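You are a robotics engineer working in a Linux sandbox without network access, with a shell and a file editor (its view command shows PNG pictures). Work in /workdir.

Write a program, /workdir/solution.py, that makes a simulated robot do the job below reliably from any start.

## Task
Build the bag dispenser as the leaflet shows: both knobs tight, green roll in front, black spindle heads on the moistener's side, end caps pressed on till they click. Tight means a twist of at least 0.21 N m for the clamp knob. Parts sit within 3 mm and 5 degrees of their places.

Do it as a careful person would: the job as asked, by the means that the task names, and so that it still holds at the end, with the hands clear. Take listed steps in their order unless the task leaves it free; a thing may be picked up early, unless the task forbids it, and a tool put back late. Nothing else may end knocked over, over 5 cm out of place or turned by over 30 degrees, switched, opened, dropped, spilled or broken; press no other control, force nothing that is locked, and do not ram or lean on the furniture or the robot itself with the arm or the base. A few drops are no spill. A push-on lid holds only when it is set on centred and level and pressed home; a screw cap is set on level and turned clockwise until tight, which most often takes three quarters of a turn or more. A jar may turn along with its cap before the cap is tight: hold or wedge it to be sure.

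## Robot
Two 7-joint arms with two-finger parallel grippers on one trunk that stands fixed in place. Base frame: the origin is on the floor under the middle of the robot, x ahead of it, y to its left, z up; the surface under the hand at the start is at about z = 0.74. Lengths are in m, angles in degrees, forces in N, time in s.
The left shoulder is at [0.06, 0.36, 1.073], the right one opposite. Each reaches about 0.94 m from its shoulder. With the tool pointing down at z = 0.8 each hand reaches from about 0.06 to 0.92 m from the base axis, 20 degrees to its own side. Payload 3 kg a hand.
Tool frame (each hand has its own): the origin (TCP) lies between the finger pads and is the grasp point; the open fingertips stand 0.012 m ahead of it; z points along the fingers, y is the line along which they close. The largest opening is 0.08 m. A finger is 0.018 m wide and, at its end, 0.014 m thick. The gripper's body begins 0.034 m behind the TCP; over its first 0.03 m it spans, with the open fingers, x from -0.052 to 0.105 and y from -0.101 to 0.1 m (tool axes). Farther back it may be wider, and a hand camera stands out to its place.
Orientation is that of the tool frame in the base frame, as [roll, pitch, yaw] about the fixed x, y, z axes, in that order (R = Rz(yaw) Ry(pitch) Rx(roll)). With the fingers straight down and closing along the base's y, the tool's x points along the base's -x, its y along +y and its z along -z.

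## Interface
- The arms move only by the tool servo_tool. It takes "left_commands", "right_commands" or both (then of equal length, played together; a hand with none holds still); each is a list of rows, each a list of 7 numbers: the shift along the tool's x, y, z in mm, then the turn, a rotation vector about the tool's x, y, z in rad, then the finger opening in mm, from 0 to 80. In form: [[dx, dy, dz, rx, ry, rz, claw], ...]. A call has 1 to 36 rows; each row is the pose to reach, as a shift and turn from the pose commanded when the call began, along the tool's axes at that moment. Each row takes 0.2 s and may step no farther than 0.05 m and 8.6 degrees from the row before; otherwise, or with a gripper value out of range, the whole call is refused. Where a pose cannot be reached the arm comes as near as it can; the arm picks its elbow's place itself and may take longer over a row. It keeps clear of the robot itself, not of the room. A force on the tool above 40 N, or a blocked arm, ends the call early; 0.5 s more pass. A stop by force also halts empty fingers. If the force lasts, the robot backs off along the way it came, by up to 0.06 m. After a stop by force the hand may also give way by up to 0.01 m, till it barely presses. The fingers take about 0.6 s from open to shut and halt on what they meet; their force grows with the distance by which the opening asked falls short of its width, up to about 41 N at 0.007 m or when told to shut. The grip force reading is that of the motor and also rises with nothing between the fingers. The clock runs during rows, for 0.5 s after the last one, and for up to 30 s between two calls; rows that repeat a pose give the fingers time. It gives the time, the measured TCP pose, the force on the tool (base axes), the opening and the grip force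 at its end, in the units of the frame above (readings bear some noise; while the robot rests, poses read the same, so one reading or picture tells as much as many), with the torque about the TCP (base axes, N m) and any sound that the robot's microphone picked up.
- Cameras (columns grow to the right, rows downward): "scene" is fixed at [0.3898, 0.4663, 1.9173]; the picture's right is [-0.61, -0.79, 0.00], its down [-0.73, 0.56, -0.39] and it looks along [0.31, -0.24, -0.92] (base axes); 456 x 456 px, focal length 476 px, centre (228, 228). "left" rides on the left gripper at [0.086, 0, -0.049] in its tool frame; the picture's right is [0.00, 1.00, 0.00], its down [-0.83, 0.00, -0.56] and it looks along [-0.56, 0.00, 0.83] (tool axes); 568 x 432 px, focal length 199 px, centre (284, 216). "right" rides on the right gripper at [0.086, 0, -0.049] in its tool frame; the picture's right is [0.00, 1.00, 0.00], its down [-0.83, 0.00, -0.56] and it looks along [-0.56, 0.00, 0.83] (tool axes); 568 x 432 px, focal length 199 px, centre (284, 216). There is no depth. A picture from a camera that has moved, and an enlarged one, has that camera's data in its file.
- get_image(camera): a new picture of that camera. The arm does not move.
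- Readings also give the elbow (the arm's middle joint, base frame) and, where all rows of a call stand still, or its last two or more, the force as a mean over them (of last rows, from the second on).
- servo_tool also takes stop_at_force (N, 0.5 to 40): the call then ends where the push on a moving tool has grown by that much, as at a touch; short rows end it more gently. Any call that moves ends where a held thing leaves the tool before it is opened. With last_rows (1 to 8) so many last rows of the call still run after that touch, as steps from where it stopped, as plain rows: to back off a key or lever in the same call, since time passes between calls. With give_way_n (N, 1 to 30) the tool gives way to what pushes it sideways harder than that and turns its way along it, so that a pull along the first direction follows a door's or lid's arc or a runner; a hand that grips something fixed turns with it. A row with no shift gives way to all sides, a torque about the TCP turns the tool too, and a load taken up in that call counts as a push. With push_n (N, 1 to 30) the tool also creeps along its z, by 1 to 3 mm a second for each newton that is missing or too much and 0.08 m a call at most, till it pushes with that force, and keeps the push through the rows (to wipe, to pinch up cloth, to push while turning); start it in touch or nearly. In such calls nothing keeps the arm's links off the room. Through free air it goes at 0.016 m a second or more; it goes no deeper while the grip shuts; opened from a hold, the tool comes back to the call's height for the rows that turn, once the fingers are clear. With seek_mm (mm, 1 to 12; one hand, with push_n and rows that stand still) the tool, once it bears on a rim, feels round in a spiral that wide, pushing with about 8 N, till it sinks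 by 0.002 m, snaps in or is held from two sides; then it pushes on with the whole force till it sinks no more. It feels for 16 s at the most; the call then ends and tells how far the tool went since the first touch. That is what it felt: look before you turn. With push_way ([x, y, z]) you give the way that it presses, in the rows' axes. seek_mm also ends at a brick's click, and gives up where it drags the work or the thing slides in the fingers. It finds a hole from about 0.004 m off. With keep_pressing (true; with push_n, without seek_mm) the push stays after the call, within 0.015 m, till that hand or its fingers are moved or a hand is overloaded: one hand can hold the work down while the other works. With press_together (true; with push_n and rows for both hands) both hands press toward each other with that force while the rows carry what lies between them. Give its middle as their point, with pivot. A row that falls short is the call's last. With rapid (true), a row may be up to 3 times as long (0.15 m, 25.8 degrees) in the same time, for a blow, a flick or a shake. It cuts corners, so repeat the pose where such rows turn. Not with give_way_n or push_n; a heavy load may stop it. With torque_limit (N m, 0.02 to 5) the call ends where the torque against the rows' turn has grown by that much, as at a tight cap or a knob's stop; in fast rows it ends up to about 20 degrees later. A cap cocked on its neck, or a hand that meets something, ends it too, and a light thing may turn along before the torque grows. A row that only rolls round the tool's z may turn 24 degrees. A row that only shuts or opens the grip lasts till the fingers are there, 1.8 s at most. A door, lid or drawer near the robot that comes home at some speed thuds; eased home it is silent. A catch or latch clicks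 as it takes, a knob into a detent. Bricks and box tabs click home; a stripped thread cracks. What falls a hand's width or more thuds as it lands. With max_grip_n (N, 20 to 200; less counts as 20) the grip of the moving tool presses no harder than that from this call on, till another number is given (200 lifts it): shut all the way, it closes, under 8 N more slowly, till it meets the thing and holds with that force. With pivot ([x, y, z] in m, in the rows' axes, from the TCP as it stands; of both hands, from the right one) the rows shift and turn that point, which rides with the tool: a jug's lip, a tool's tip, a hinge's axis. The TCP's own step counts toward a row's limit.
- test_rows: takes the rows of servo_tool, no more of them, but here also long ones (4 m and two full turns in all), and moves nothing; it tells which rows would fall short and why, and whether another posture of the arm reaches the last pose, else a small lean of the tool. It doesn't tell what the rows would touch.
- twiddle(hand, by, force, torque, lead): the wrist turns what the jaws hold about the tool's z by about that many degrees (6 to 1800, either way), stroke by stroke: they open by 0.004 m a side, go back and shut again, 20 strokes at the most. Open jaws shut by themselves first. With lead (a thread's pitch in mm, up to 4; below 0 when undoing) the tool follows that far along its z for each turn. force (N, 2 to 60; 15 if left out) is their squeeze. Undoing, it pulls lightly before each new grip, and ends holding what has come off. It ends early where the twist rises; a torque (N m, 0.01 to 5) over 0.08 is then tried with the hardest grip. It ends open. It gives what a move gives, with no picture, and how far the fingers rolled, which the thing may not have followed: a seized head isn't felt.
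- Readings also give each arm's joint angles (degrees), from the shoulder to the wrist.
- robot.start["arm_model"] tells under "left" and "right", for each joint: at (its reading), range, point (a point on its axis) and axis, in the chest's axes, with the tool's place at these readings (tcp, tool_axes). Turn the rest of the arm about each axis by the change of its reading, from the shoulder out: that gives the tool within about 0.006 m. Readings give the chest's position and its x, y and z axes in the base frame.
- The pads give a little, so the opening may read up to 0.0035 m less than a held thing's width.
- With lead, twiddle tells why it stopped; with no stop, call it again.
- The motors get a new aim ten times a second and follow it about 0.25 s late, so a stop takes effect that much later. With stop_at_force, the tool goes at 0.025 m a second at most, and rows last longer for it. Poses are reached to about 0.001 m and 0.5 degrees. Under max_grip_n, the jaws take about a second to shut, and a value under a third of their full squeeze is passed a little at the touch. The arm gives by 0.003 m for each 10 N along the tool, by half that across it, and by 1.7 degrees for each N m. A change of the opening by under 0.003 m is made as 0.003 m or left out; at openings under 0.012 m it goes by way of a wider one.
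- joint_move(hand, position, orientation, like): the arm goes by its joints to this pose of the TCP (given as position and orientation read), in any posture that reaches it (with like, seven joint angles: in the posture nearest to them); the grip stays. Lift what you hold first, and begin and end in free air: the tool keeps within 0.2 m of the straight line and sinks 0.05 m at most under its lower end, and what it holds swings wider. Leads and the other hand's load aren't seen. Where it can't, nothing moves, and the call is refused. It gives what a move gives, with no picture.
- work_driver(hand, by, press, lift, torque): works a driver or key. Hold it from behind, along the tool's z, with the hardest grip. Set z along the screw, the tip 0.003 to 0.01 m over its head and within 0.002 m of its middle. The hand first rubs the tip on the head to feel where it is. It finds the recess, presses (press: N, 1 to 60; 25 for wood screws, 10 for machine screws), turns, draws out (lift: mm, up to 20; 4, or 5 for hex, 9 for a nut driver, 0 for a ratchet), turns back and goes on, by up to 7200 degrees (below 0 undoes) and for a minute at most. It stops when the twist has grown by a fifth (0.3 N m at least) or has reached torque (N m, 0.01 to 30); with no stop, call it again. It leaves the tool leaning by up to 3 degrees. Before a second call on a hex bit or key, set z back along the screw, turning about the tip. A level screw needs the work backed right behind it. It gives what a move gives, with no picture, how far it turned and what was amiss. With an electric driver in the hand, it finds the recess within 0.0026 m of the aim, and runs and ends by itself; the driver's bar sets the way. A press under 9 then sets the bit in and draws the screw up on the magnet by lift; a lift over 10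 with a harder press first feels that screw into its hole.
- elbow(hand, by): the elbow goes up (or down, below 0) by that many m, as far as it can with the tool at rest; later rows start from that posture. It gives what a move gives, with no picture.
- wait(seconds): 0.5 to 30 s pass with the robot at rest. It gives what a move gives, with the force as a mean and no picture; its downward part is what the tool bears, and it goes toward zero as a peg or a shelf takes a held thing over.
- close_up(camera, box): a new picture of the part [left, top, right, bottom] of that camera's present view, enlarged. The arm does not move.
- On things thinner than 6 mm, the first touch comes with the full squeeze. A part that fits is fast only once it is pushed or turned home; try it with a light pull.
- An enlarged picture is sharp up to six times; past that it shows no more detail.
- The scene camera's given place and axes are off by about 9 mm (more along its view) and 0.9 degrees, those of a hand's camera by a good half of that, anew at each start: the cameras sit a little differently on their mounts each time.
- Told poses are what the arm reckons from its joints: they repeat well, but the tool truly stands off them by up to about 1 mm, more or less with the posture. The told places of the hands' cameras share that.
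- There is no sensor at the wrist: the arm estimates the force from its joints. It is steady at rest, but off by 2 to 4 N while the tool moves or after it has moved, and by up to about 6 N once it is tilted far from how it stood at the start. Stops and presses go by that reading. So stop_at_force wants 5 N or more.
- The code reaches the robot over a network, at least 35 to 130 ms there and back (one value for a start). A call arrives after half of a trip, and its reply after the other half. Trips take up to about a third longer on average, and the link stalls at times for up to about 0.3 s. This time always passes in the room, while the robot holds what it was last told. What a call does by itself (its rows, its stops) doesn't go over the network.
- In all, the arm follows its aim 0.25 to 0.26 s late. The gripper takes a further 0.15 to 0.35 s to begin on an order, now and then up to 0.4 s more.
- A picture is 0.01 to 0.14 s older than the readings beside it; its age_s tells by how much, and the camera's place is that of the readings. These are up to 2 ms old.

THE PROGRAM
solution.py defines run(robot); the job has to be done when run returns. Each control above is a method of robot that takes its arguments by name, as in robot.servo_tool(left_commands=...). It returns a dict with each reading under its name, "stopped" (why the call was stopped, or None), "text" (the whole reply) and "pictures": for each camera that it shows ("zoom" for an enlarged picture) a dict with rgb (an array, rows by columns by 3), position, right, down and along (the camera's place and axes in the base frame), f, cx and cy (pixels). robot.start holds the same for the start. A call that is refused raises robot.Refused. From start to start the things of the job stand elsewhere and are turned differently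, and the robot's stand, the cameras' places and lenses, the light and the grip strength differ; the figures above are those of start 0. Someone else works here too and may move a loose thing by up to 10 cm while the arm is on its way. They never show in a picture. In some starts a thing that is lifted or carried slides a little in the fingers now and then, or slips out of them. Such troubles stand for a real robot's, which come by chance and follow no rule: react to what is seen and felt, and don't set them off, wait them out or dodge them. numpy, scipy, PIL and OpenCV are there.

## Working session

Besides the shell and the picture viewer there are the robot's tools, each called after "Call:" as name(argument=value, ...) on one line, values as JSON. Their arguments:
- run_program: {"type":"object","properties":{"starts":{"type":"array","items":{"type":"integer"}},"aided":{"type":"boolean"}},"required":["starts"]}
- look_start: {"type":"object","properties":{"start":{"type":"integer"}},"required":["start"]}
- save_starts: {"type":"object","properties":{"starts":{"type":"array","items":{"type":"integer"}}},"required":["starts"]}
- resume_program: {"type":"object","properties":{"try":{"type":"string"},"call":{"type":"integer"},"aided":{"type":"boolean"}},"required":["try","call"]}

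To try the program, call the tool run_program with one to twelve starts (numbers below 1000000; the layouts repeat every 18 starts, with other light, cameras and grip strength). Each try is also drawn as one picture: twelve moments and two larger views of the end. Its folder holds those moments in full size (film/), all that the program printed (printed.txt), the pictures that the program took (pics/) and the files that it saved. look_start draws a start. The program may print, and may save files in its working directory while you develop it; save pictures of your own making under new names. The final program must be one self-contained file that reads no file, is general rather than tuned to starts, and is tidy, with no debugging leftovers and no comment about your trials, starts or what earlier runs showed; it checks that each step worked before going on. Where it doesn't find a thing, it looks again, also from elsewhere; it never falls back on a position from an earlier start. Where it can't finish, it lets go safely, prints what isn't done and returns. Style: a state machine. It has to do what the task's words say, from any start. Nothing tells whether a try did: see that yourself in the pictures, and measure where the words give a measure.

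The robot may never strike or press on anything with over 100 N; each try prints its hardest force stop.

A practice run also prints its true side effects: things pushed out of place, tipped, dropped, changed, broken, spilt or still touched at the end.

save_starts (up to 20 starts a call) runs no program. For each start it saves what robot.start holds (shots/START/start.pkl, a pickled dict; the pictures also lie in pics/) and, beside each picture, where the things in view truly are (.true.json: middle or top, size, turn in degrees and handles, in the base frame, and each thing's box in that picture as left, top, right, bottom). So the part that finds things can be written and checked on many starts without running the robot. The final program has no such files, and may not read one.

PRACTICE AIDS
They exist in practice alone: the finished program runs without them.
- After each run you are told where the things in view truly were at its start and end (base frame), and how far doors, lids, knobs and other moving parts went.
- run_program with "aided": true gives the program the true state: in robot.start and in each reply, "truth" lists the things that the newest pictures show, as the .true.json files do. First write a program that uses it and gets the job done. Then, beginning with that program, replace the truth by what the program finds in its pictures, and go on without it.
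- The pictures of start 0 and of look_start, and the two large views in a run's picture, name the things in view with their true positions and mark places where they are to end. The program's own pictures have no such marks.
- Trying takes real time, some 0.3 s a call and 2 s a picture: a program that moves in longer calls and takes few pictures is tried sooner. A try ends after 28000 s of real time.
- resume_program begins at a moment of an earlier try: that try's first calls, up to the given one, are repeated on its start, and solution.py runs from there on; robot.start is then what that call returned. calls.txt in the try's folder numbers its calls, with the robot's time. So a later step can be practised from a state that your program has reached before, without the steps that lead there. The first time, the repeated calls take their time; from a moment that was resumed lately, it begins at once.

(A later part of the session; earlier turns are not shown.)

```bash
cd /workdir && cat src/f_handling.py src/i_job.py
```

```text
# ---------------------------------------------------------------- picking and placing

Grip = collections.namedtuple("Grip", "pose width spare cost")
Plan = collections.namedtuple("Plan", "arm grip pick place")
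HOVER = 0.065


def grips(points, closing, width, spare, tilts=(0, 12, -12, 25, -25, 40, -40), way=-Z, back=0.0):
    """Grips on points of a drawing, the first point being the best, with the camera on either side."""
    found = []
    for (rank, point), sign, tilt in itertools.product(enumerate(points), (1, -1), tilts):
        fingers = rot(closing, tilt) @ way
        axes = np.column_stack([np.cross(sign * closing, fingers), sign * closing, fingers])
        found.append(Grip(frame((point - back * fingers) * MM, axes), width * MM, spare * MM, 0.4 * rank))
    return found


def edge_grips(height):
    """Grips across a plate that lies flat, near one end and with the camera beyond that end."""
    return [grip for way, x in itertools.product((Y, -Y), (52, -52))
            for grip in grips([(x, 0, height / 2)], Z, height, min(12, 80 - height), (0, 15, -15), way, 9.8) if grip.pose[0, 0] * x > 0]


ANY_TILT = range(-180, 180, 15)
ROLL_GRIPS = [grip._replace(spare=spare * MM, cost=grip.cost + cost) for spare, cost in ((14, 0), (6, 0.2))
              for grip in grips([(0, 0, 5), (-20, 0, 5), (20, 0, 5)], Y, 51.6, 0, (0, 12, -12))]
GRIPS = {
    CHEEK: grips([(0, y, 75) for y in (0, 20, -20, 40, -40, 55, -55)], X, 5, 28),
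    KNOB: grips([(0, 0, 30)], Y, 29.5, 16),
    SPINDLE: grips([(-13, 0, 6)], Y, 23.5, 14),
    RED_ROLL: ROLL_GRIPS,
    GREEN_ROLL: ROLL_GRIPS,
    CAP: grips([(-2, 0, 5)], Y, 22.4, 16) + [grip._replace(cost=1) for grip in grips([(0, 0, 5)], X, 20, 14)],
    NOTICE: grips([(0, 0, 65), (30, 0, 65), (-30, 0, 65)], Y, 5, 20),
    TONGUE: grips([(0, 0, 27.5), (30, 0, 30), (-30, 0, 30)], Y, 4.6, 22),
    MOISTENER: grips([(0, 0, 23)], Y, 40, 14),
}
RESCUE_GRIPS = {
    CHEEK: grips([(60, y, 2.5) for y in (0, 22, -22)], Z, 5, 22, way=-X) + grips([(-8, y, 2.5) for y in (0, 22, -22)], Z, 5, 16, way=X, back=7),
    KNOB: grips([(0, 0, 24)], Y, 29.5, 14, ANY_TILT, back=6) + grips([(0, 0, 5)], Y, 17.8, 18, (120, 135, 150, -120, -135, -150), back=6),
    SPINDLE: grips([(-11, 0, 0)], Y, 23.5, 14, ANY_TILT, back=6) + grips([(x, 0, 0) for x in (25, 45, 65)], Y, 12, 14, back=7),
    RED_ROLL: grips([(35, 0, 0)], Y, 51.6, 14, ANY_TILT, back=5) + grips([(-35, 0, 0)], Y, 51.6, 14, ANY_TILT, back=5),
    CAP: grips([(3, 0, 0)], Y, 22.4, 14, ANY_TILT, back=7) + grips([(-3, 0, 0)], Y, 22.4, 14, ANY_TILT, back=7),
    NOTICE: edge_grips(75),
    TONGUE: edge_grips(32),
    MOISTENER: grips([(0, 0, 16)], Y, 40, 14, ANY_TILT, back=6),
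}
RESCUE_GRIPS[GREEN_ROLL] = RESCUE_GRIPS[RED_ROLL]
ROUND_ABOUT = {KNOB: Z, MOISTENER: Z, SPINDLE: X, CAP: X, RED_ROLL: X, GREEN_ROLL: X}
REVERSIBLE = (RED_ROLL, GREEN_ROLL, TONGUE)
THIN = 0.006


def alike(kind, pose):
    """The poses in which a part looks and works the same."""
    axis, turns = ROUND_ABOUT.get(kind), [np.eye(3)]
    if axis is not None:
        across = np.cross(pose[2, :3], axis)
        level = np.degrees(np.arctan2(np.cross(Y, across) @ axis, across[1])) if np.linalg.norm(across) > 0.3 else 0.0
        turns = [rot(axis, level + angle) for angle in range(0, 360, 15)]
    if kind in REVERSIBLE:
        turns += [turn @ rot(Z, 180) for turn in turns]
    return [pose @ frame(axes=turn) for turn in turns]


def upright(part):
    return max(pose[2, 2] for pose in alike(part.kind, part.pose)) > 0.9


def anyhow(tool):
    return True


class Handler(World):
    """Takes parts up, carries them and puts them down."""

    def ranked(self, arm, tools, extras=itertools.repeat(0.0)):
        """The tool poses that are in reach, cheapest first."""
        found = []
        for tool, extra in zip(tools, extras):
            if tool[2, 2] < -0.48:
                strain = arm.strain(tool)
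                if strain < 1:
                    found.append((extra + np.linalg.norm(lean_of(tool)) / 35 + strain + abs(arm.turn_of(tool) - arm.middle_turn(tool)) / 500, tool))
        return sorted(found, key=lambda option: option[0])

    def first_clear(self, arm, options, opening, skip=(), least=1.5 * MM):
        """The cheapest option that the hand can come down to."""
        best = np.inf, None
        for cost, tool in options:
            if cost >= best[0]:
                break
            room = min(self.room(arm, tool @ drawn(0, 0, -back), opening, skip) for back in (0, 15, 35))
            cost += 60 * max(0.0, 0.005 - room)
            if room > least and cost < best[0] and arm.strain(tool @ drawn(0, 0, -HOVER / MM)) < 1:
                best = cost, tool
        return best

    def picks(self, arm, part, grip):
        """The tool poses for a grip. A thin wall that stands free swings into fingers that come at it aslant."""
        tools = [pose @ grip.pose for pose in alike(part.kind, part.pose)]
        swings = (0, 10, -10, 20, -20, 30, -30, 38, -38) if grip.width < THIN and part not in self.block.riders else (0,)
        swung = [frame(tool[:3, 3], rot(unit(np.cross(tool[:3, 1], Z)), swing) @ tool[:3, :3]) if swing else tool
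                 for tool in tools for swing in swings]
        return self.ranked(arm, swung, itertools.cycle(np.abs(swings) / 40))

    def yielding(self, part):
        """A roll next to a roll makes way for a finger that comes down between them."""
        rolls = self.loose(RED_ROLL) + self.loose(GREEN_ROLL)
        return [roll for roll in rolls if roll is not part] if part in rolls else []

    def choose(self, part, target, arms=None, options=None, needs=anyhow):
        """The best hand and grip with which a part can be taken from where it is and put at a target."""
        drafts = []
        for arm, grip in itertools.product(arms or self.arms, options or GRIPS[part.kind]):
            picks = self.picks(arm, part, grip)
            places = picks and self.ranked(arm, filter(needs, [pose @ grip.pose for pose in alike(part.kind, target)]))
            if places:
                drafts.append((grip.cost + picks[0][0] + places[0][0], arm, grip, picks, places))
        best, yielding = (np.inf, None), self.yielding(part)
        for bound, arm, grip, picks, places in sorted(drafts, key=lambda draft: draft[0]):
            if bound < best[0]:
                cost_there, place = self.first_clear(arm, places, grip.width + 0.004, [part], 0.5 * MM)
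                if cost_there == np.inf:
                    continue
                cost_here, pick = self.first_clear(arm, picks, grip.width + grip.spare)
                if pick is None and yielding and grip.spare < 0.01:
                    picks = [(cost + 2, tool) for cost, tool in picks if self.room(arm, tool, 0.0, [part]) > 2 * MM]
                    cost_here, pick = self.first_clear(arm, picks, grip.width + grip.spare, yielding)
                if grip.cost + cost_here + cost_there < best[0]:
                    best = grip.cost + cost_here + cost_there, Plan(arm, grip, pick, place)
        return best[1]

    def take(self, part, planner):
        """Takes up a part as a planner wants it, after a last look from above; gives the plan, if there is one."""
        for _ in range(3):
            plan, before = planner(), part.pose
            if not plan:
                return None
            log('take', part.kind.name, plan.arm.name, P(plan.pick), P(plan.place))  # DEV
            self.visit(plan.arm, plan.pick @ drawn(0, 0, -HOVER / MM), (plan.grip.width + plan.grip.spare) / MM)
            if not self.measure(plan.arm, part):
                break
            distance, angle = gap(before, part.pose)
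            if distance < 0.008 and angle < 10:
                self.grasp(part, plan.arm, plan.grip, part.pose @ inv(before) @ plan.pick)
                held_at = apply(inv(part.pose), plan.arm.pose[:3, 3])
                sunk = max(0.0, TABLE - apply(part.pose, part.shape.cloud)[:, 2].min())
                plan.arm.move(shifted(plan.arm.pose, (0.035 + sunk) * Z), step=0.01)
                self.check_load(plan.arm, ROUGH[1:] + FINE[2:])
                plan.arm.true_up(0.6 * apply(inv(plan.arm.pose) @ part.pose, held_at)[1] * (part.support > 0.4))
                return plan
        raise Lost(part)

    def grasp(self, part, arm, grip, tool):
        arm.move(tool @ drawn(0, 0, -35), tool, step=0.015)
        arm.settle(tool, 0.6 * MM)
        arm.set_claw(0)
        if not -0.005 < arm.opening - grip.width < 0.003:
            raise Lost(part)
        for carrier in self.things:
            carrier.riders = [rider for rider in carrier.riders if rider is not part]
        if part.holder:
            part.holder.let_go()
        arm.load, part.holder, arm.width = part, arm, arm.opening
        part.fast = False
        if grip.width < THIN:
            part.pose = arm.pose @ inv(grip.pose)

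    def check_load(self, arm, spreads=ROUGH[3:] + FINE[2:]):
        """Measures how a part sits in the fingers."""
        if not self.measure(arm, arm.load, spreads):
            raise Lost(arm.load)

    def release(self, arm, spare=0.005):
        """Opens a little and draws the hand back."""
        arm.set_claw((arm.opening + 2 * MM + spare) / MM)
        arm.let_go()
        arm.move(arm.pose @ drawn(0, 0, -HOVER / MM), step=0.015)

    def tool_for(self, arm, target, like):
        """The tool pose nearest to a given one that puts the load at a target."""
        tools = [pose @ inv(arm.load.pose) @ arm.pose for pose in alike(arm.load.kind, target)]
        return min(tools, key=lambda tool: gap(tool, like)[1])

    def free_spots(self, part, pose, keep_off=()):
        """Places on the table for a part, nearest first, away from all else and from the base's way."""
        here = pose[:2, 3]
        places = [np.array([x, y]) for x in np.arange(self.top.front + 0.05, 0.9, 0.025) for y in np.arange(-0.4, 0.56, 0.025)]
        for place in sorted(places, key=lambda place: np.linalg.norm(place - here)):
            spot = shifted(pose, np.r_[place - here, 0])
            if (apply(spot, part.shape.cloud)[:, 0].min() > self.top.front + 0.025 and self.distance(part.shape, spot, [part]) >= FAR
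                    and all(clearance(part.shape, spot, *taken) >= FAR for taken in keep_off)):
                yield spot

    def put_down(self, arm, spot, like, clear=0.005):
        """Sets the load down; from a height of clear on, it goes by touch."""
        part = arm.load
        self.visit(arm, shifted(self.tool_for(arm, spot, like), (clear + 0.02) * Z))
        self.measure(arm, part)
        above = shifted(self.tool_for(arm, spot, like), clear * Z)
        arm.move(above, step=0.01)
        arm.settle(above)
        arm.feel(-(clear + 1 * MM) * Z, 7)
        self.release(arm, 0.012)
        part.pose = spot
        self.settle(part, 0.02, 30)
        return self.measure(arm, part)

    def unload(self, arm):
        """Empties a hand: a plate goes back into its slot if it can, anything else onto a free spot of the table."""
        part = arm.load
        poses = sorted((part.lying(rest) for rest, _ in part.kind.rests[:1] + part.kind.falls[:2]), key=lambda pose: gap(pose, part.pose)[1])
        poses.append(shifted(part.pose, (TABLE - apply(part.pose, part.shape.cloud)[:, 2].min()) * Z))
        slots = [self.block.pose @ SLOTS[part.kind]] if part.kind in SLOTS else []
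        for spot in itertools.chain(slots, *(self.free_spots(part, pose) for pose in poses)):
            tools = self.ranked(arm, [pose @ inv(part.pose) @ arm.pose for pose in alike(part.kind, spot)])
            _, tool = self.first_clear(arm, tools, arm.opening + 0.014, [part])
            if tool is not None:
                self.put_down(arm, spot, tool, 0.005 if spot[2, 3] < TABLE + 0.004 or not slots else 0.015)
                return
        raise Trouble(f"there is no place to put the {part.kind.name} down")

    def shift_to(self, part, spots):
        """Carries a part to the first of some spots that a hand can bring it to."""
        options = GRIPS[part.kind] if upright(part) else [plan.grip for plan in self.rescues(part)]
        for spot in spots if options else ():
            plan = self.take(part, lambda: self.choose(part, spot, options=options))
            if plan:
                if not self.put_down(plan.arm, spot, plan.place):
                    raise Lost(part)
                return
        raise Trouble(f"there is no place to which a hand can bring the {part.kind.name}")

    def spots_for(self, part, poses, planner):
        """Free spots, near some poses, from which a planner would know how to go on with a part."""
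        spots = itertools.chain(*zip(*(itertools.islice(self.free_spots(part, pose), 0, 240, 3 + len(poses)) for pose in poses)))
        for spot in spots:
            lies, part.pose = part.pose, spot
            plan, part.pose = planner(), lies
            if plan:
                yield spot

    def relay(self, part, target, planner):
        """Puts a part down where a planner can go on with it, for a target that is out of the first hand's reach."""
        poses = [flat(*place[:2], heading(target[:3, 0])) @ part.kind.rests[0][0] for place in (target[:3, 3], (target[:3, 3] + part.middle) / 2)]
        self.shift_to(part, self.spots_for(part, poses, planner))

    def stand_up(self, part, target):
        """Turns a fallen round part the right way up. One that is upside down or hemmed in is first laid elsewhere.

        A cap that stands on end is let go a little aslant, since no hand can lean far enough to lay it flat.
        """
        def righted():
            usual = flat(*part.middle[:2], heading(target[:3, 0])) @ part.kind.rests[0][0]
            return [usual @ frame(2.5 * MM * Z, rot(Y, tilt)) for tilt in (20, -20)] if part.kind is CAP else [usual]

        def planner():
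            return any(self.choose(part, pose, options=RESCUE_GRIPS[part.kind]) for pose in righted())

        near = itertools.islice(self.spots_for(part, righted(), lambda: True), 20)
        laid = [part.lying(rest, turn) for rest, turns in part.kind.falls[:2] for turn in turns[::2]]
        self.shift_to(part, itertools.chain(near, self.spots_for(part, laid, planner)))

    def set_aside(self, part, keep_off):
        self.shift_to(part, itertools.islice(self.free_spots(part, part.pose, keep_off), 0, 40, 2))

    def rescues(self, part):
        """The ways in which a fallen part can be lifted at all, the best first."""
        found = []
        for arm, grip in itertools.product(self.arms, RESCUE_GRIPS[part.kind]):
            cost, pick = self.first_clear(arm, self.picks(arm, part, grip), grip.width + grip.spare)
            if pick is not None:
                found.append((grip.cost + cost, Plan(arm, grip, pick, pick)))
        return [plan for _, plan in sorted(found, key=lambda option: option[0])]

    def meeting(self, giver, change, opening):
        """A pose for a laden hand at which the other, offset from it by a change, can take over; each leans to its own side."""
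        down, across = unit(Z + change[:3, 2]), unit(Z - change[:3, 2])
        axes = np.column_stack([-Z, -giver.side * Y, -giver.side * X]) @ np.array([down, across, np.cross(down, across)])
        for height, y, x in itertools.product((0.11, 0.17, 0.24), (-0.15, 0.2, 0.03), (0.68, 0.6)):
            mine = frame((x, y, TABLE + height) - axes @ change[:3, 3] / 2, axes)
            if (len(self.ranked(giver, [mine, mine @ drawn(0, 0, -65)]) + self.ranked(giver.other, [mine @ change, mine @ change @ drawn(0, 0, -130)])) == 4
                    and min(self.room_laden(giver, mine), self.room(giver.other, mine @ change, opening, [giver.load])) > 0.015):
                return mine
        return None

    def pass_on(self, giver, target):
        """Passes the load in mid-air to the other hand, in a grip in which it can go to a target; gives the plan."""
        taker, part, options = giver.other, giver.load, []
        for grip in GRIPS[part.kind]:
            places = self.ranked(taker, [pose @ grip.pose for pose in alike(part.kind, target)])
            cost, place = self.first_clear(taker, places, grip.width + 0.004, [part], 0.5 * MM)
            options += [(grip.cost + cost, grip, inv(giver.pose) @ part.pose @ drawn(0, 0, 0, turn) @ grip.pose, place)
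                        for turn in ((0, 180) if part.kind in SLOTS else (0,))]
        for cost, grip, change, place in sorted(options, key=lambda option: option[0]):
            opening = grip.width + grip.spare
            if cost == np.inf or any(clearance(giver.hand(), np.eye(4), taker.hand(opening), change @ drawn(0, 0, -back)) < FAR for back in (0, 30)):
                continue
            mine = self.meeting(giver, change, opening)
            if mine is not None:
                log('pass', part.kind.name, giver.name, P(mine), P(mine @ change))  # DEV
                on_part = inv(part.pose) @ giver.pose @ change
                self.park(taker)
                self.travel(giver, mine)
                self.check_load(giver)
                self.travel(taker, part.pose @ on_part @ drawn(0, 0, -130), opening / MM)
                self.grasp(part, taker, grip, part.pose @ on_part)
                self.release(giver, 0.01)
                self.park(giver)
                self.check_load(taker, ROUGH[1:] + FINE[2:])
                return Plan(taker, grip, None, place)
        raise Trouble(f"the {part.kind.name} cannot be passed from hand to hand")

    def drag_clear(self, part):
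        """Presses shut fingers on a fallen plate that cannot be gripped, and draws it to where it can be."""
        flat_down = min((part.lying(frame(2.5 * MM * Z, rot(X, angle))) for angle in (90, -90)), key=lambda pose: gap(pose, part.pose)[1])
        for spot in self.spots_for(part, [flat_down], lambda: self.rescues(part)):
            way = (apply(spot, part.shape.middle) - part.middle) * (1, 1, 0)
            for arm in sorted(self.arms, key=lambda arm: np.linalg.norm(part.middle - arm.shoulder)):
                tools = [posture(part.middle + 0.024 * Z, turn, lean * np.cross(unit((part.middle - arm.shoulder) * (1, 1, 0)), Z))
                         for turn, lean in itertools.product(CLOCK, (0, 15, 30))]
                tools = [tool for tool in tools if all(self.room(arm, shifted(tool, k * way / 3), 0.0, [part]) > 0.012 for k in (1, 2, 3))]
                _, tool = self.first_clear(arm, self.ranked(arm, tools), 0.0, [part], 0.012)
                if tool is not None and arm.strain(shifted(tool, way)) < 1:
                    log('drag', part.kind.name, P(tool), way)  # DEV
                    self.visit(arm, shifted(tool, 0.03 * Z), 0)
                    arm.feel(-0.045 * Z, 7)
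                    arm.play(arm.between(arm.pose, shifted(arm.pose, way), 0.005), push_n=9, push_way=(-arm.pose[2, :3]).tolist())
                    arm.move(shifted(arm.pose, 0.05 * Z), step=0.01)
                    part.pose = spot
                    if not self.measure(arm, part, (12, 9) + ROUGH):
                        raise Lost(part)
                    return
        raise Trouble(f"the {part.kind.name} lies where no hand can get it")

    def bring(self, part, target, planner):
        """Works a part that no hand can take straight to a target nearer to it; gives a plan once it is in the right hand."""
        if upright(part):
            return self.relay(part, target, planner)
        if part.kind in ROUND_ABOUT:
            return self.stand_up(part, target)
        plan = self.take(part, lambda: next(iter(self.rescues(part)), None))
        return self.pass_on(plan.arm, target) if plan else self.drag_clear(part)


# ---------------------------------------------------------------- the job

class State(enum.Enum):
    SURVEY = "find all the parts"
    BASE = "turn the base toward the robot"
    CHEEKS = "set the cheeks on the base"
    KNOBS = "screw both knobs tight"
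    ROLLS = "hang the rolls on their spindles"
    CAPS = "press the end caps on"
    PLATES = "set the notice plate and the tongue bar in their notches"
    MOISTENER = "put the moistener in its ring"
    INSPECT = "check the finished dispenser"
    RECOVER = "clear the hands"
    GIVE_UP = "stop safely"
    END = "end"


STEPS = list(State)[1:list(State).index(State.INSPECT) + 1]
PATIENCE, MOST_HAULS = 8, 30


class Job(Assembler):
    """The state machine. Each state skips what is already done, so after any trouble the job begins again at SURVEY."""

    def __init__(self, robot):
        super().__init__(robot)
        self.setbacks = collections.Counter()
        self.step, self.hauls = STEPS[0], 0

    def run(self):
        state = State.SURVEY
        while state is not State.END:
            self.step = state if state in STEPS else self.step
            log('STATE', state.name)  # DEV
            try:
                state = getattr(self, "on_" + state.name.lower())()
            except Exception as trouble:
                print(f"While trying to {state.value}: {trouble}.")
                if not isinstance(trouble, Trouble): import traceback; log('CRASH', traceback.format_exc())  # DEV
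                log('TROUBLE', state.name, trouble)  # DEV
                self.setbacks[state] += 1
                state = State.RECOVER if self.setbacks[state] < PATIENCE else State.GIVE_UP
            if self.base: snap(self, state.name)  # DEV

    def on_survey(self):
        views = self.tour(0.04 * (0, 1, -1)[self.setbacks[State.SURVEY] % 3])
        missing = self.retake_stock(views) if self.base else self.take_stock(views)
        report(self)  # DEV
        if missing:
            raise Trouble("not found: " + ", ".join(kind.name for kind in missing))
        return State.BASE

    def on_base(self):
        if self.base.riders or self.square_base():
            return State.CHEEKS
        self.hauls += 1
        return State.BASE if self.hauls < MOST_HAULS else State.GIVE_UP

    def on_cheeks(self):
        for side in (1, -1):
            if not self.fitted(CHEEK, cheek_place(side)):
                self.fit_cheek(side)
        return State.KNOBS

    def on_knobs(self):
        for side in (1, -1):
            knob = self.fitted(KNOB, knob_place(side)) or self.start_knob(side)
            if not knob.fast:
                self.tighten(knob, side)
                knob.fast = True
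        return State.ROLLS

    def on_rolls(self):
        for kind, y in ROLLS:
            if not self.fitted(kind, roll_place(y)):
                self.hang_roll(kind, y)
        return State.CAPS

    def on_caps(self):
        for _, y in ROLLS:
            cap = self.fitted(CAP, cap_place(y)) or self.set_cap(y)
            if not cap.fast:
                self.press_cap(cap, y)
                cap.fast = True
        if not self.fitted(NOTICE, plate_place(1)):
            for kind, y in ROLLS:
                self.centre_roll(self.fitted(kind, roll_place(y)), y)
        return State.PLATES

    def on_plates(self):
        for kind, side in PLATES:
            if not self.fitted(kind, plate_place(side)):
                self.draw_near(self.all_of(kind)[0], plate_place(side))
                self.fit_plate(kind, side)
        self.push_back()
        return State.MOISTENER

    def on_moistener(self):
        if not self.fitted(MOISTENER, MOISTENER_PLACE):
            self.fit_moistener()
        return State.INSPECT

    def on_inspect(self):
        """Looks at the dispenser from both ends and measures every part against the base."""
        views = []
        for side in (1, -1):
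            arm = self.hand_for(side)
            self.visit(arm, self.base.pose @ posture(np.array([side * 90, 0, 190]) * MM, 90 + 90 * side), 80)
            views.append(arm.look())
            self.park(arm)
        fit([self.base], views, self.things, ROUGH[2:] + FINE[2:], AS_SEEN)
        for kind, place in PLACES:
            part = self.fitted(kind, place)
            fit([part], views, self.things, ROUGH[2:] + FINE[2:], ASTRAY)
            miss = np.linalg.norm(self.offset(part, place))
            log('   final', part.kind.name, round(part.support, 2), self.offset(part, place) / MM)  # DEV
            part.pose = self.base.pose @ place
            if part.support < SURE or miss > 3 * MM:
                raise Lost(part)
        print("The dispenser is built.")
        return State.END

    def clear_hands(self):
        for arm in sorted(self.arms, key=lambda arm: arm.load is not None):
            if arm.load:
                self.unload(arm)
            elif arm.pose[2, 3] < TABLE + 0.16:
                self.release(arm)
            self.park(arm)

    def on_recover(self):
        self.clear_hands()
        return State.SURVEY

    def on_give_up(self):
        print("Not done: " + "; ".join(step.value for step in STEPS[STEPS.index(self.step):]) + ".")
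        try:
            self.clear_hands()
        except Trouble as trouble:
            print(f"The hands could not be cleared: {trouble}.")
        return State.END


def run(robot):
    Job(robot).run()
```

```bash
cd /workdir && cat src/c_vision.py
```

```text
# ---------------------------------------------------------------- things

class Kind:
    def __init__(self, name, shape, *rests, falls=()):
        """Rests are the usual ways to lie and falls those after a drop: axes, height over the table, and turns to be tried."""
        self.name, self.shape = name, shape
        self.rests, self.falls = ([(frame((0, 0, lift * MM - (shape.cloud @ axes[2]).min()), axes), yaws)
                                   for axes, lift, yaws in ways] for ways in (rests, falls))


def tipped(axis, yaws, *angles):
    return [(rot(axis, angle), 0, yaws) for angle in angles]


LEVEL = np.eye(3)
ALL_ROUND, HALF_ROUND, CLOCK, NO_TURN = range(0, 360, 6), range(0, 180, 10), range(0, 360, 30), (0,)
PLATE_FALLS = tipped(X, ALL_ROUND, 90, 72, 108, 50, 130)
BASE = Kind("base", draw_base(), (LEVEL, 0, ALL_ROUND))
CHEEK = Kind("cheek", draw_cheek(), (LEVEL, 0, ALL_ROUND), falls=tipped(Y, ALL_ROUND, -97.4, 128.7))
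KNOB = Kind("knob", draw_knob(), (LEVEL, 0, NO_TURN), falls=tipped(Y, CLOCK, 72.5, 90) + tipped(Y, NO_TURN, 180))
SPINDLE = Kind("spindle", draw_spindle(), (rot(Y, 2.3), 0, ALL_ROUND), (LEVEL, 14.3, ALL_ROUND), falls=tipped(Y, ALL_ROUND, 14, -12))
RED_ROLL = Kind("red roll", draw_roll("red"), (LEVEL, 0, HALF_ROUND), falls=tipped(Y, NO_TURN, 90))
GREEN_ROLL = Kind("green roll", draw_roll("green"), (LEVEL, 0, HALF_ROUND), falls=tipped(Y, NO_TURN, 90))
CAP = Kind("end cap", draw_cap(), (LEVEL, -0.4, CLOCK), falls=tipped(Y, NO_TURN, 90, -90))
TONGUE = Kind("tongue bar", draw_tongue(), (LEVEL, 0, HALF_ROUND), falls=PLATE_FALLS)
NOTICE = Kind("notice plate", draw_plate([(78, 75)], 5), (LEVEL, 0, HALF_ROUND), falls=PLATE_FALLS)
MOISTENER = Kind("moistener", draw_moistener(), (LEVEL, 0, NO_TURN), falls=tipped(Y, CLOCK, 90) + tipped(Y, NO_TURN, 180))
REST = Kind("spindle rest", draw_rest(False), (LEVEL, 0, HALF_ROUND[:9]), (LEVEL, 0, HALF_ROUND[9:]))
FULL_REST = Kind("spindle rest", draw_rest(True), (LEVEL, 0, ALL_ROUND))
BLOCK = Kind("plate block", draw_block(False), (LEVEL, 0, HALF_ROUND))
FULL_BLOCK = Kind("plate block", draw_block(True), (LEVEL, 0, ALL_ROUND))
LEAFLET = Kind("leaflet", draw_leaflet(), (rot(Y, 30), 0, range(-30, 31, 3)))


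class Part:
    def __init__(self, kind, pose):
        self.kind, self.shape, self.pose = kind, kind.shape, pose
        self.holder = None
        self.riders = []
        self.support = 0.0
        self.doubted = self.fast = False

    @property
    def middle(self):
        return apply(self.pose, self.shape.middle)

    def move_to(self, pose):
        """Takes along the parts that sit on this one."""
        for rider in self.riders:
            rider.pose = pose @ inv(self.pose) @ rider.pose
        self.pose = pose

    def hides(self, points, eye):
        back = inv(self.pose)
        return self.shape.hides(apply(back, points), apply(back, eye), -0.75 * MM)

    def overlaps(self, other):
        if {self.kind, other.kind} == {REST, SPINDLE}:
            return False
        return (np.linalg.norm(self.middle - other.middle) < 0.008
                or clearance(self.shape, self.pose, other.shape, other.pose) < -2 * MM)

    def turned(self, axes):
        """The pose with other axes and the same middle."""
        return frame(self.middle - axes @ self.shape.middle, axes)

    def lying(self, rest, turn=0.0):
        """The pose in a rest on the table that is most like the present one, or turned from that."""
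        change = self.pose[:3, :3] @ rest[:3, :3].T
        pose = self.turned(rot(Z, heading(change[:2, 0] + (change[1, 1], -change[0, 1])) + turn) @ rest[:3, :3])
        return shifted(pose, (TABLE + rest[2, 3] - pose[2, 3]) * Z)


# ---------------------------------------------------------------- pictures

OPPONENT = np.array([[0.577, 0.577, 0.577], [1.06, -1.06, 0], [0.61, 0.61, -1.22]], np.float32)
PLAIN = {"grey", "black", "plain"}
CELL = 0.004
AREA = ((0.46, -0.56), (1.12, 0.76))


class View:
    """One picture of a hand camera, with the pose of the tool that took it."""

    def __init__(self, arm, picture):
        self.arm, self.tool, self.hand = arm, arm.pose, draw_hand(round(arm.opening / MM), False)
        self.focal, self.centre = picture["f"], np.array([picture["cx"], picture["cy"]]) - 0.5
        self.rgb = np.asarray(picture["rgb"])

    @property
    def camera(self):
        return self.tool @ self.arm.mount

    def shades(self):
        return cv2.GaussianBlur(self.rgb.astype(np.float32) @ OPPONENT.T, (0, 0), 0.7)

    @property
    def tones(self):
        return np.log(cv2.GaussianBlur(self.rgb.astype(np.float32), (0, 0), 0.5) + 3)

    def masks(self):
        """Where each colour shows, judged against the table's own tone."""
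        tones = self.tones - self.arm.table_tone
        red, yellow, light = tones[..., 0] - tones[..., 1], tones[..., 1] - tones[..., 2], tones.mean(2)
        green, blue = (red < -0.3) & (yellow > -0.05), (red < -0.3) & (yellow < -0.33)
        plain = (red + yellow < -0.14 - 0.4 * (light + 0.45).clip(-0.4, 0)) & ~green & ~blue
        return {"green": green, "blue": blue, "grey": plain & (light > -0.3), "black": plain & (light < -0.3), "plain": plain,
                "red": (red > 0.3) & (yellow < 0.35 * red + 0.05),
                "orange": (red > -0.02) & (red < 0.7) & (yellow > 0.5 - 0.5 * light),
                "wood": (red > -0.08) & (red < 0.45) & (yellow > 0.11) & (yellow < 0.5 - 0.5 * light),
                "yellow": (red > -0.25) & (red < 0.1) & (yellow > 0.3) & (light > -0.2),
                "table": (np.abs(red) < 0.1) & (np.abs(yellow) < 0.15)}

    def mask(self, colours):
        return np.any([self.masks[colour] for colour in colours], axis=0).astype(np.float32)

    def past_hand(self):
        """The pixels that look past the hand."""
        height, width = self.rgb.shape[:2]
        pixels = np.stack(np.meshgrid(np.arange(2, width, 4), np.arange(2, height, 4)), axis=-1)
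        far = apply(self.arm.mount, np.insert((pixels.reshape(-1, 2) - self.centre) / self.focal, 2, 1, axis=1))
        blocked = self.hand.hides(far, self.arm.mount[:3, 3], 3 * MM).reshape(pixels.shape[:2])
        return cv2.resize(blocked.astype(np.uint8), (width, height), interpolation=cv2.INTER_NEAREST) == 0

    def covered_by(self, things):
        """The pixels in which some things appear."""
        covered = np.zeros(self.rgb.shape[:2], np.uint8)
        for thing in things:
            for solid in thing.shape.solids:
                pixels, local, _ = self.project(apply(thing.pose, solid.cloud()))
                pixels = pixels[local[:, 2] != 1].clip(-5000, 5000).astype(np.int32)
                if len(pixels):
                    cv2.fillConvexPoly(covered, cv2.convexHull(pixels), 1)
        return cv2.dilate(covered, np.ones((5, 5), np.uint8)) > 0

    def project(self, points):
        """Pixels of points, the points in the camera's frame, and which of them lie within the picture."""
        local = apply(inv(self.camera), points)
        ahead = local[:, 2] > 0.02
        local[~ahead, 2] = 1
        pixels = self.focal * local[:, :2] / local[:, 2:] + self.centre
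        return pixels, local, ahead & ((pixels > 3) & (pixels < np.array(self.rgb.shape[1::-1]) - 4)).all(1)

    def shows(self, points, things):
        """The same, without the points that the hand or a thing hides."""
        pixels, local, seen = self.project(points)
        seen[seen] = ~self.hand.hides(apply(inv(self.tool), points[seen]), self.arm.mount[:3, 3], 1.5 * MM)
        for thing in things:
            seen[seen] = ~thing.hides(points[seen], self.camera[:3, 3])
        return pixels, local, seen


def sample(image, pixels):
    pixels = pixels.astype(np.float32)
    return cv2.remap(image, pixels[..., 0], pixels[..., 1], cv2.INTER_LINEAR, borderMode=cv2.BORDER_REPLICATE)


def pick(image, pixels):
    columns, rows = np.round(pixels).astype(int).T
    return image[rows, columns]


def table_tone(views):
    points = np.stack(np.meshgrid(np.arange(0.6, 0.9, 0.01), np.arange(-0.4, 0.5, 0.01), [TABLE]), -1).reshape(-1, 3)
    found = []
    for view in views:
        pixels, _, seen = view.shows(points, [])
        found.append(pick(view.tones, pixels[seen]))
    return np.median(np.vstack(found), axis=0)


# ---------------------------------------------------------------- measuring by edges

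ON_TABLE = np.array([0.01, 0.01, 0, 0, 0, 0.15])
IN_HAND = np.array([0.003, 0.002, 0.003, 0.015, 0.1, 0.015])
AS_SEEN = np.array([0.002, 0.002, 0.001, 0.004, 0.004, 0.015])
ASTRAY = np.array([0.002, 0.002, 0.003, 0.01, 0.01, 0.015])
ANY_WAY = np.array([0.004, 0.004, 0.004, 0.06, 0.06, 0.06])
TUMBLED = np.array([0.01, 0.01, 0.008, 0.15, 0.15, 0.15])
MOUNT_PLAY = np.array([0.005, 0.005, 0.005, 0.01, 0.01, 0.01])
ROUGH, FINE = (6, 5, 4, 3, 2, 1.5), (2.5, 2, 1.4, 1, 0.7, 0.5)


def nearest_edges(view, pixels, normals, spread, paint, outline):
    """Offset and strength of the likeliest edge along each normal; an outline should have its paint inside."""
    reach = int(min(40, 2.5 * spread.max())) + 1
    steps = np.arange(-reach - 2, reach + 3)
    along = pixels[:, None] + steps[:, None] * normals[:, None]
    sideways = (normals[:, ::-1] * (-1.5, 1.5))[:, None]
    profile = sum(sample(view.shades, along + k * sideways) for k in (-1, 0, 1)) / 3
    slope = np.linalg.norm(profile[:, 2:] - profile[:, :-2], axis=2)
    before, middle, after = slope[:, :-2], slope[:, 1:-1], slope[:, 2:]
    strength = (middle >= before) * (middle > after) * (middle > 3.5) * middle ** 2 / (middle ** 2 + 60)
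    inside = sample(paint, along)
    strength[outline] *= 0.35 + 0.65 * (inside[:, :-4] - inside[:, 4:]).clip(0)[outline]
    best = (strength * np.exp(-0.5 * (steps[2:-2] / spread[:, None]) ** 2)).argmax(1)
    a, b, c, strength = (values[np.arange(len(best)), best] for values in (before, middle, after, strength))
    return steps[2:-2][best] + 0.5 * (a - c) / np.minimum(a - 2 * b + c, -1e-6), strength


def edge_readings(view, part, things, spread):
    """A part's visible edge points, the pixels per metre by which they move, and where the picture has them."""
    points, tangents, outward = part.shape.seen_from(apply(inv(part.pose), view.camera[:3, 3]))
    points = apply(part.pose, points)
    pixels, local, seen = view.shows(points, things)
    if seen.sum() < 4:
        return None
    into_camera = view.camera[:3, :3].T @ part.pose[:3, :3]
    local, outward = local[seen], outward[seen] @ into_camera.T
    plane = np.cross(local, tangents[seen] @ into_camera.T)
    plane *= np.where((plane * outward).sum(1) < 0, -1, 1)[:, None] / (np.hypot(*plane[:, :2].T)[:, None] + 1e-12)
    scale = view.focal / local[:, 2]
    spread = np.maximum(spread * MM * scale, 1.0)
    paint = view.mask(part.shape.colours)
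    offsets, strength = nearest_edges(view, pixels[seen], plane[:, :2], spread, paint, outward.any(1))
    return points[seen], plane * scale[:, None] @ view.camera[:3, :3].T, offsets, strength, spread


def leverage(handle, points, gradients):
    """How the offsets change with a small twist in the frame of handle."""
    gradients = gradients @ handle[:3, :3]
    return np.c_[gradients, np.cross(apply(inv(handle), points), gradients)]


def fit(parts, views, things, spreads=FINE, play=ON_TABLE, arms=()):
    """Moves the parts, and the camera mounts of the arms given, until drawn and pictured edges agree."""
    members = [(k, member) for k, part in enumerate(parts) for member in (part, *part.riders)]
    things = list(dict.fromkeys([member for _, member in members] + list(things)))
    plays = np.concatenate([IN_HAND if part.holder else play for part in parts] + [MOUNT_PLAY] * len(arms))
    moved, owners, hits = np.zeros(len(plays)), np.zeros(0), np.zeros(0)
    for spread in spreads:
        handles = [part.holder.pose if part.holder else frame(part.middle) for part in parts]
        blocks = []
        for view, (number, (k, member)) in itertools.product(views, enumerate(members)):
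            readings = edge_readings(view, member, things, spread)
            if readings:
                rows = np.zeros((len(readings[0]), len(parts) + len(arms), 6))
                rows[:, k] = leverage(handles[k], *readings[:2])
                if view.arm in arms:
                    rows[:, len(parts) + arms.index(view.arm)] = -leverage(view.camera, *readings[:2])
                blocks.append((rows.reshape(len(rows), -1) * plays, *readings[2:], np.full(len(rows), number)))
        if not blocks:
            break
        rows, offsets, strength, widths, owners = map(np.concatenate, zip(*blocks))
        step = np.zeros(len(plays))
        for _ in range(6):
            misses = 2 * (offsets - rows @ step) / widths
            weights = 0.4 * strength / (1 + misses ** 2) ** 2 / np.maximum(widths, 1.4) ** 2
            step = np.linalg.solve((rows.T * weights) @ rows + np.eye(len(step)), rows.T @ (weights * offsets) - moved)
        moved += step
        hits = (np.abs(misses) < 1.6) * np.minimum(strength / 0.3, 1)
        twists = [twist(values) for values in (step * plays).reshape(-1, 6)]
        for part, handle, change in zip(parts, handles, twists):
            part.move_to(handle @ change @ inv(handle) @ part.pose)
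        for arm, change in zip(arms, twists[len(parts):]):
            arm.mount = arm.mount @ change
    for number, (_, member) in enumerate(members):
        own = owners == number
        member.support = hits[own].sum() / (own.sum() + 10) * painted(member, views, things)
    for part in parts:
        part.support = max(member.support for member in (part, *part.riders))


def fit_best(part, poses, views, things, spreads, play):
    """Fits a part from each of some poses, and leaves it where the pictures support it best."""
    trials = []
    for pose in poses:
        part.move_to(pose)
        fit([part], views, things, spreads, play)
        trials.append((part.support, part.pose))
    part.support, pose = max(trials, key=lambda trial: trial[0])
    part.move_to(pose)
    if len(trials) > 1: log('   trials', part.kind.name, np.array([t[0] for t in trials]))  # DEV


def painted(part, views, things):
    """The share of a part's visible body that has the right colour. Of a plate only the top counts, as its sides mirror the table."""
    shape, others, found = part.shape, [thing for thing in things if thing is not part], []
    for solid, view in itertools.product(shape.solids, views):
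        if solid.colour:
            points = solid.top(part.pose[2, :3]) if solid.colour == "plain" else solid.cloud()
            points = 0.7 * points + 0.3 * points.mean(0)
            pixels, _, seen = view.shows(apply(part.pose, points), others)
            rays = apply(inv(part.pose), view.camera[:3, 3]) - points
            for cover in shape.solids:
                if cover is not solid and (cover.colour != solid.colour or cover.colour == "plain"):
                    seen &= ~cover.cuts(points, rays, -0.2 * MM)
            alike = solid.colour in PLAIN and len(PLAIN & set(shape.colours)) > 1
            found.extend(pick(view.masks["plain" if alike else solid.colour], pixels[seen]))
    return np.mean(found) if found else 0.0


# ---------------------------------------------------------------- finding by colour

TableTop = collections.namedtuple("TableTop", "front right left")


def footprints(things):
    """For each cell of the table, the distance to the nearest of the things."""
    free = np.ones(np.ceil(np.diff(AREA, axis=0)[0] / CELL).astype(int) + (60, 0), np.uint8)
    for thing in things:
        for solid in thing.shape.solids:
            cells = np.round((apply(thing.pose, solid.cloud())[:, :2] - AREA[0]) / CELL).astype(np.int32)
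            cv2.fillConvexPoly(free, cv2.convexHull(cells[:, ::-1].copy()), 0)
    return cv2.distanceTransform(free, cv2.DIST_L2, 5) * CELL


class Overview:
    """Several views thrown onto level planes over the table, where things are looked for by their colours.

    Once things are known, it does not count where one of them, or the floor, shows in the colour looked for.
    """

    def __init__(self, views, top=None, known=()):
        self.views, self.known = views, known
        self.grid = np.stack(np.meshgrid(*(np.arange(a, b, CELL) for a, b in zip(*AREA)), indexing="ij"), axis=-1)
        self.evidence, self.fresh = functools.cache(self.evidence), functools.cache(self.fresh)
        self.top = top or self.table_top()

    def fresh(self, view, colour):
        colours = PLAIN if colour in PLAIN else {colour}
        return view.masks[colour] & ~view.covered_by([thing for thing in self.known if colours & set(thing.shape.colours)])

    def evidence(self, colour, level):
        """For each cell at a level, the share of the views in which it has a colour."""
        points = np.insert(self.grid.reshape(-1, 2), 2, TABLE + level * CELL, axis=1)
        votes, looks = np.zeros((2, len(points)), np.float32)
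        for view in self.views:
            pixels, local, seen = view.project(points)
            weights = pick(view.past_hand, pixels[seen]) * 0.09 / (local[seen] ** 2).sum(1)
            if self.known and colour in PLAIN:
                eye = view.camera[:3, 3]
                weights *= self.over_table(eye + (points[seen] - eye) * (eye[2] - TABLE) / (eye[2] - points[0, 2]), 0.005)
            votes[seen] += weights * pick(self.fresh(view, colour), pixels[seen])
            looks[seen] += weights
        return (votes / (looks + 0.1)).reshape(self.grid.shape[:2])

    def over_table(self, points, inset):
        x, y = points[..., 0], points[..., 1]
        return (x > self.top.front + inset) & (y > self.top.right + inset) & (y < self.top.left - inset)

    def table_top(self):
        xs, ys = self.grid[:, 0, 0], self.grid[0, :, 1]
        cover = self.evidence("table", 0)[:, np.abs(ys) < 0.3].mean(1)
        front = xs[np.argmax(cover > 0.6 * cover.max())]
        sides = ys[self.evidence("table", 0)[xs > front].mean(0) > 0.3]
        return TableTop(front, sides.min(), sides.max())

    def stencils(self, shape, rest):
        """Slices through a shape: each asks for its colour inside, and for none of it just outside."""
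        span = int(np.linalg.norm(apply(rest, shape.cloud)[:, :2], axis=1).max() / CELL) + 5
        cells = np.mgrid[-span:span + 1, -span:span + 1].reshape(2, -1).T * CELL
        for colour in shape.colours:
            heights = np.concatenate([apply(rest, solid.cloud())[:, 2] for solid in shape.solids if solid.colour == colour])
            levels = [0.68] if colour == "plain" else [0.04, 0.45, 0.85] if np.ptp(heights) > 0.025 else [0.5]
            beside = np.inf
            for height in heights.min() + np.ptp(heights) * np.array(levels):
                away = shape.distance(apply(inv(rest), np.insert(cells, 2, height, axis=1)), colour)
                beside = np.minimum(beside, away)
                inside, outside = away < 1.5 * MM, (beside > 3 * MM) & (beside < 12 * MM)
                stencil = (inside / inside.sum() - 0.6 * outside / outside.sum()) / len(levels) / len(shape.colours)
                yield self.evidence(colour, round(height / CELL)), stencil.reshape(2 * span + 1, -1).astype(np.float32)

    def peaks(self, shape, rest, yaws, count, allowed):
        stencils = list(self.stencils(shape, rest))
        size = len(stencils[0][1])
        best, best_yaw = np.zeros((2, *self.grid.shape[:2]), np.float32)
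        for yaw in yaws:
            turn = cv2.getRotationMatrix2D((size // 2, size // 2), yaw, 1)
            score = sum(cv2.filter2D(evidence, -1, cv2.warpAffine(stencil, turn, (size, size)), borderType=cv2.BORDER_REPLICATE)
                        for evidence, stencil in stencils)
            best_yaw[score > best], best = yaw, np.maximum(best, score)
        best[~allowed] = 0
        for _ in range(count):
            cell = np.unravel_index(best.argmax(), best.shape)
            if best[cell] > 0.1:
                yield best[cell], flat(*self.grid[cell], best_yaw[cell]) @ rest
            best[np.linalg.norm(self.grid - self.grid[cell], axis=2) < max(0.025, min(0.05, shape.radius / 2))] = 0

    def bears(self, part, things):
        """Whether a part is over the table and rests on something."""
        height = apply(part.pose, part.shape.cloud)[:, 2].min() - TABLE
        gaps = [clearance(part.shape, part.pose, thing.shape, thing.pose) for thing in things]
        return self.over_table(part.middle, 0.0) and -0.004 < min([height] + gaps) < 0.004

    def find(self, kind, count, things, hints=(), lift=None):
        """The likeliest parts of a kind that stand clear of the things already known.

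        With a lift, they may have fallen in any way, onto something of about that height. Hints are poses to try too.
        """
        allowed = self.over_table(self.grid - (0.1, 0), 0.2) if kind is LEAFLET else self.over_table(self.grid, 0.0)
        if not lift:
            allowed &= footprints([thing for thing in things if lift is None or thing.kind not in (BASE, REST)])[:len(allowed)] > 0
        rests = kind.rests if lift is None else [(shifted(rest, lift * Z), yaws) for rest, yaws in kind.rests + kind.falls]
        peaks = [peak for rest, yaws in rests for peak in self.peaks(kind.shape, rest, yaws, count + 4, allowed)]
        peaks = sorted(peaks, key=lambda peak: -peak[0])[:4 * count + 6]
        if kind in (BASE, FULL_BLOCK):
            peaks += [(0.9 * score, pose @ drawn(0, 0, 0, 180)) for score, pose in peaks]
        guesses = [(score, Part(kind, pose)) for score, pose in peaks + [(peaks[0][0] if peaks else 1, hint) for hint in hints]]
        for _, guess in guesses:
            fit([guess], self.views, things, ROUGH, ON_TABLE if lift is None else TUMBLED)
        if globals().get('SHOW'): print(kind.name[-5:], [(round(float(s), 2), round(float(g.support), 2)) for s, g in sorted(guesses, key=lambda o: -o[0] * o[1].support)[:count + 1]], end=' ')  # DEV
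        found = []
        for _, guess in sorted(guesses, key=lambda option: -option[0] * option[1].support):
            if (guess.support > 0.15 and (lift is None or self.bears(guess, things))
                    and not any(guess.overlaps(thing) for thing in things + found)):
                found.append(guess)
        return found[:count]
```

```bash
cd /workdir && cat dev/hooks.py build.py lg.sh; ls runs | tail -12; ls runs/045_start90
```

```text
# ================= DEV HOOKS =================
import pickle, os, time as _time
np.set_printoptions(suppress=True, precision=2, linewidth=200)
DEV = dict(world=None, n=0, calls=0, t=0)
KINDS = {k.name: k for k in list(globals().values()) if isinstance(k, Kind) and k not in (FULL_BLOCK, FULL_REST)}
def P(T):
    return f"{np.round(T[:3,3]*1000,1)} {np.round(Rotation.from_matrix(T[:3,:3]).as_euler('xyz',degrees=True),1)}"
def D(T):
    v = untwist(T); return f"{np.round(v[:3]*1000,2)} {np.round(np.degrees(v[3:]),2)}"
def log(*a): print(f"[{DEV['calls']} {DEV['t']:.0f}s v{DEV['n']}]", *a, flush=True)
_look = Arm.look
def look(self, *a, **k):
    v = _look(self, *a, **k); DEV['calls'] += 1
    os.makedirs('v', exist_ok=True); w = DEV['world']
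    pickle.dump(dict(rgb=v.rgb, f=v.focal, c=v.centre, tool=v.tool, name=self.name, opening=self.opening, mount=self.mount, tone=self.table_tone,
                     things=[(t.kind.name, t.pose, t.holder and t.holder.name) for t in w.things] if w else []), open(f"v/{DEV['n']:03d}.pkl", 'wb'))
    v.id = DEV['n']; DEV['n'] += 1
    return v
Arm.look = look
_call = Arm.call
def call(self, control, **k):
    r = _call(self, control, **k); DEV['calls'] += 1; DEV['t'] = r['time_s']
    opts = {a: b for a, b in k.items() if 'commands' not in a}
    if r['stopped'] or r.get('heard') or opts or DEV.get('verbose'):
        log('   ', self.name, control, opts, P(self.pose), 'F', self.force, 'M', self.torque, 'w', round(self.opening*1000,1), r[self.name+'_finger_force'], '|', r['stopped'], {a: b for a, b in r.items() if a not in DEV['keys'] and 'joints allow' not in a and 'stopped in' not in a and 'mean force' not in a})
    return r
Arm.call = call
_winit = World.__init__
def winit(self, robot):
    _winit(self, robot); DEV['world'] = self; DEV['keys'] = set(robot.start) | {'truth'}
World.__init__ = winit
def report(w):
    for t in w.things: log('    stock', t.kind.name, np.round(t.middle*1000,1), P(t.pose), round(t.support,2))
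    for a in w.arms: log('    mount', a.name, D(inv(MOUNT) @ a.mount))
def snap(w, tag):
    """state for resume_program, keyed by the number of calls made so far"""
    idx = {id(t): k for k, t in enumerate(w.things)}
    st = dict(top=tuple(w.top), things=[(t.kind.name, t.kind is FULL_BLOCK, t.pose, t.holder and t.holder.name, [idx[id(r)] for r in t.riders]) for t in w.things],
              arms=[(a.mount, a.table_tone, a.claw, a.width, a.pose, a.opening) for a in w.arms], calls=DEV['calls'], extra=dict(fast=[k for k, t in enumerate(w.things) if t.fast], home=w.block_home))
    os.makedirs('s', exist_ok=True); pickle.dump(st, open(f"s/{DEV['calls']}.pkl", 'wb')); log('SNAP', tag)
def restore(w, path):
    st = pickle.load(open(path, 'rb')); w.top = TableTop(*st.get('top', (0.552,-.5,.65))); DEV['calls'] = st['calls']
    w.things = [Part(BLOCK if n == 'plate block' else KINDS[n], p) for n, full, p, h, r in st['things']]
    for t, (n, full, p, h, r) in zip(w.things, st['things']):
        t.riders = [w.things[k] for k in r]
        if h: t.holder = getattr(w, h); t.holder.load = t
    for a, v in zip(w.arms, st['arms']): a.mount, a.table_tone, a.claw, a.width, a.pose, a.opening = v
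    w.base = w.all_of(BASE)[0]
    w.block = w.all_of(BLOCK)[0]
    w.block_home = st['extra']['home']
    for k in st['extra']['fast']: w.things[k].fast = True
_ainit = Arm.__init__
def ainit(self, robot, name):
    if name + '_position' not in robot.start:
        robot.start.update({h + k: v for h in HANDS for k, v in (('_position', [0,0,0]), ('_orientation', [0,0,0]), ('_gripper_width', 0.0), ('_contact_force', [0,0,0]), ('_torque', [0,0,0]))})
    _ainit(self, robot, name)
Arm.__init__ = ainit
_measure = World.measure
def measure(self, arm, part, *a, **k):
    b = part.pose; ok = _measure(self, arm, part, *a, **k)
    log('   measure', arm.name, part.kind.name, 'held' if part.holder else '', round(part.support, 2), D(inv(b) @ part.pose))
    return ok
World.measure = measure
import builtins
_out = open('log.txt', 'w') if __name__ != '__main__' and 'TOP' not in globals() and not os.path.exists('/workdir/tmp/offline.%d' % os.getpid()) and os.getcwd() != '/workdir' else None
def log(*a):
    line = ' '.join(map(str, (f"[{DEV['calls']} {DEV['t']:.0f}s v{DEV['n']}]", *a)))
    print(line, file=_out, flush=True)
import sys,glob
s=''.join(open(f).read() for f in sorted(glob.glob('/workdir/src/*.py')))
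if len(sys.argv)==1: s=''.join(l for l in s.splitlines(True) if not l.rstrip().endswith('# DEV'))
else:
    s+=open('/workdir/dev/hooks.py').read()
    if len(sys.argv)>2: s+='\n'+'\n'.join(sys.argv[2:])+'\n'
    s+=open(f'/workdir/dev/m_{sys.argv[1]}.py').read()
compile(s,'solution.py','exec');open('/workdir/solution.py','w').write(s);print(len(s.splitlines()),'lines')
#!/bin/bash
# lg.sh RUN_start from to [extra grep -v]
grep -v "SNAP\|stock\|mount \|trials\|servo_tool {} .*None\|${4:-zzzz}" runs/$1/log.txt | awk -v a=${2:-0} -v b=${3:-99999} '{c=substr($1,2)+0; if(c>=a&&c<=b)print}' | sed 's/  */ /g; s/stopped in row/row/; s/the force on the tool changed by as much as was asked.*/touch/; s/\[ /[/g' | cut -c1-${W:-170}
043_start69
044_start72
044_start73
044_start74
044_start75
044_start76
044_start77
045_start90
045_start91
045_start92
045_start93
046_start90
calls.txt
film
film.png
log.txt
pics
printed.txt
s
solution.py
v
```

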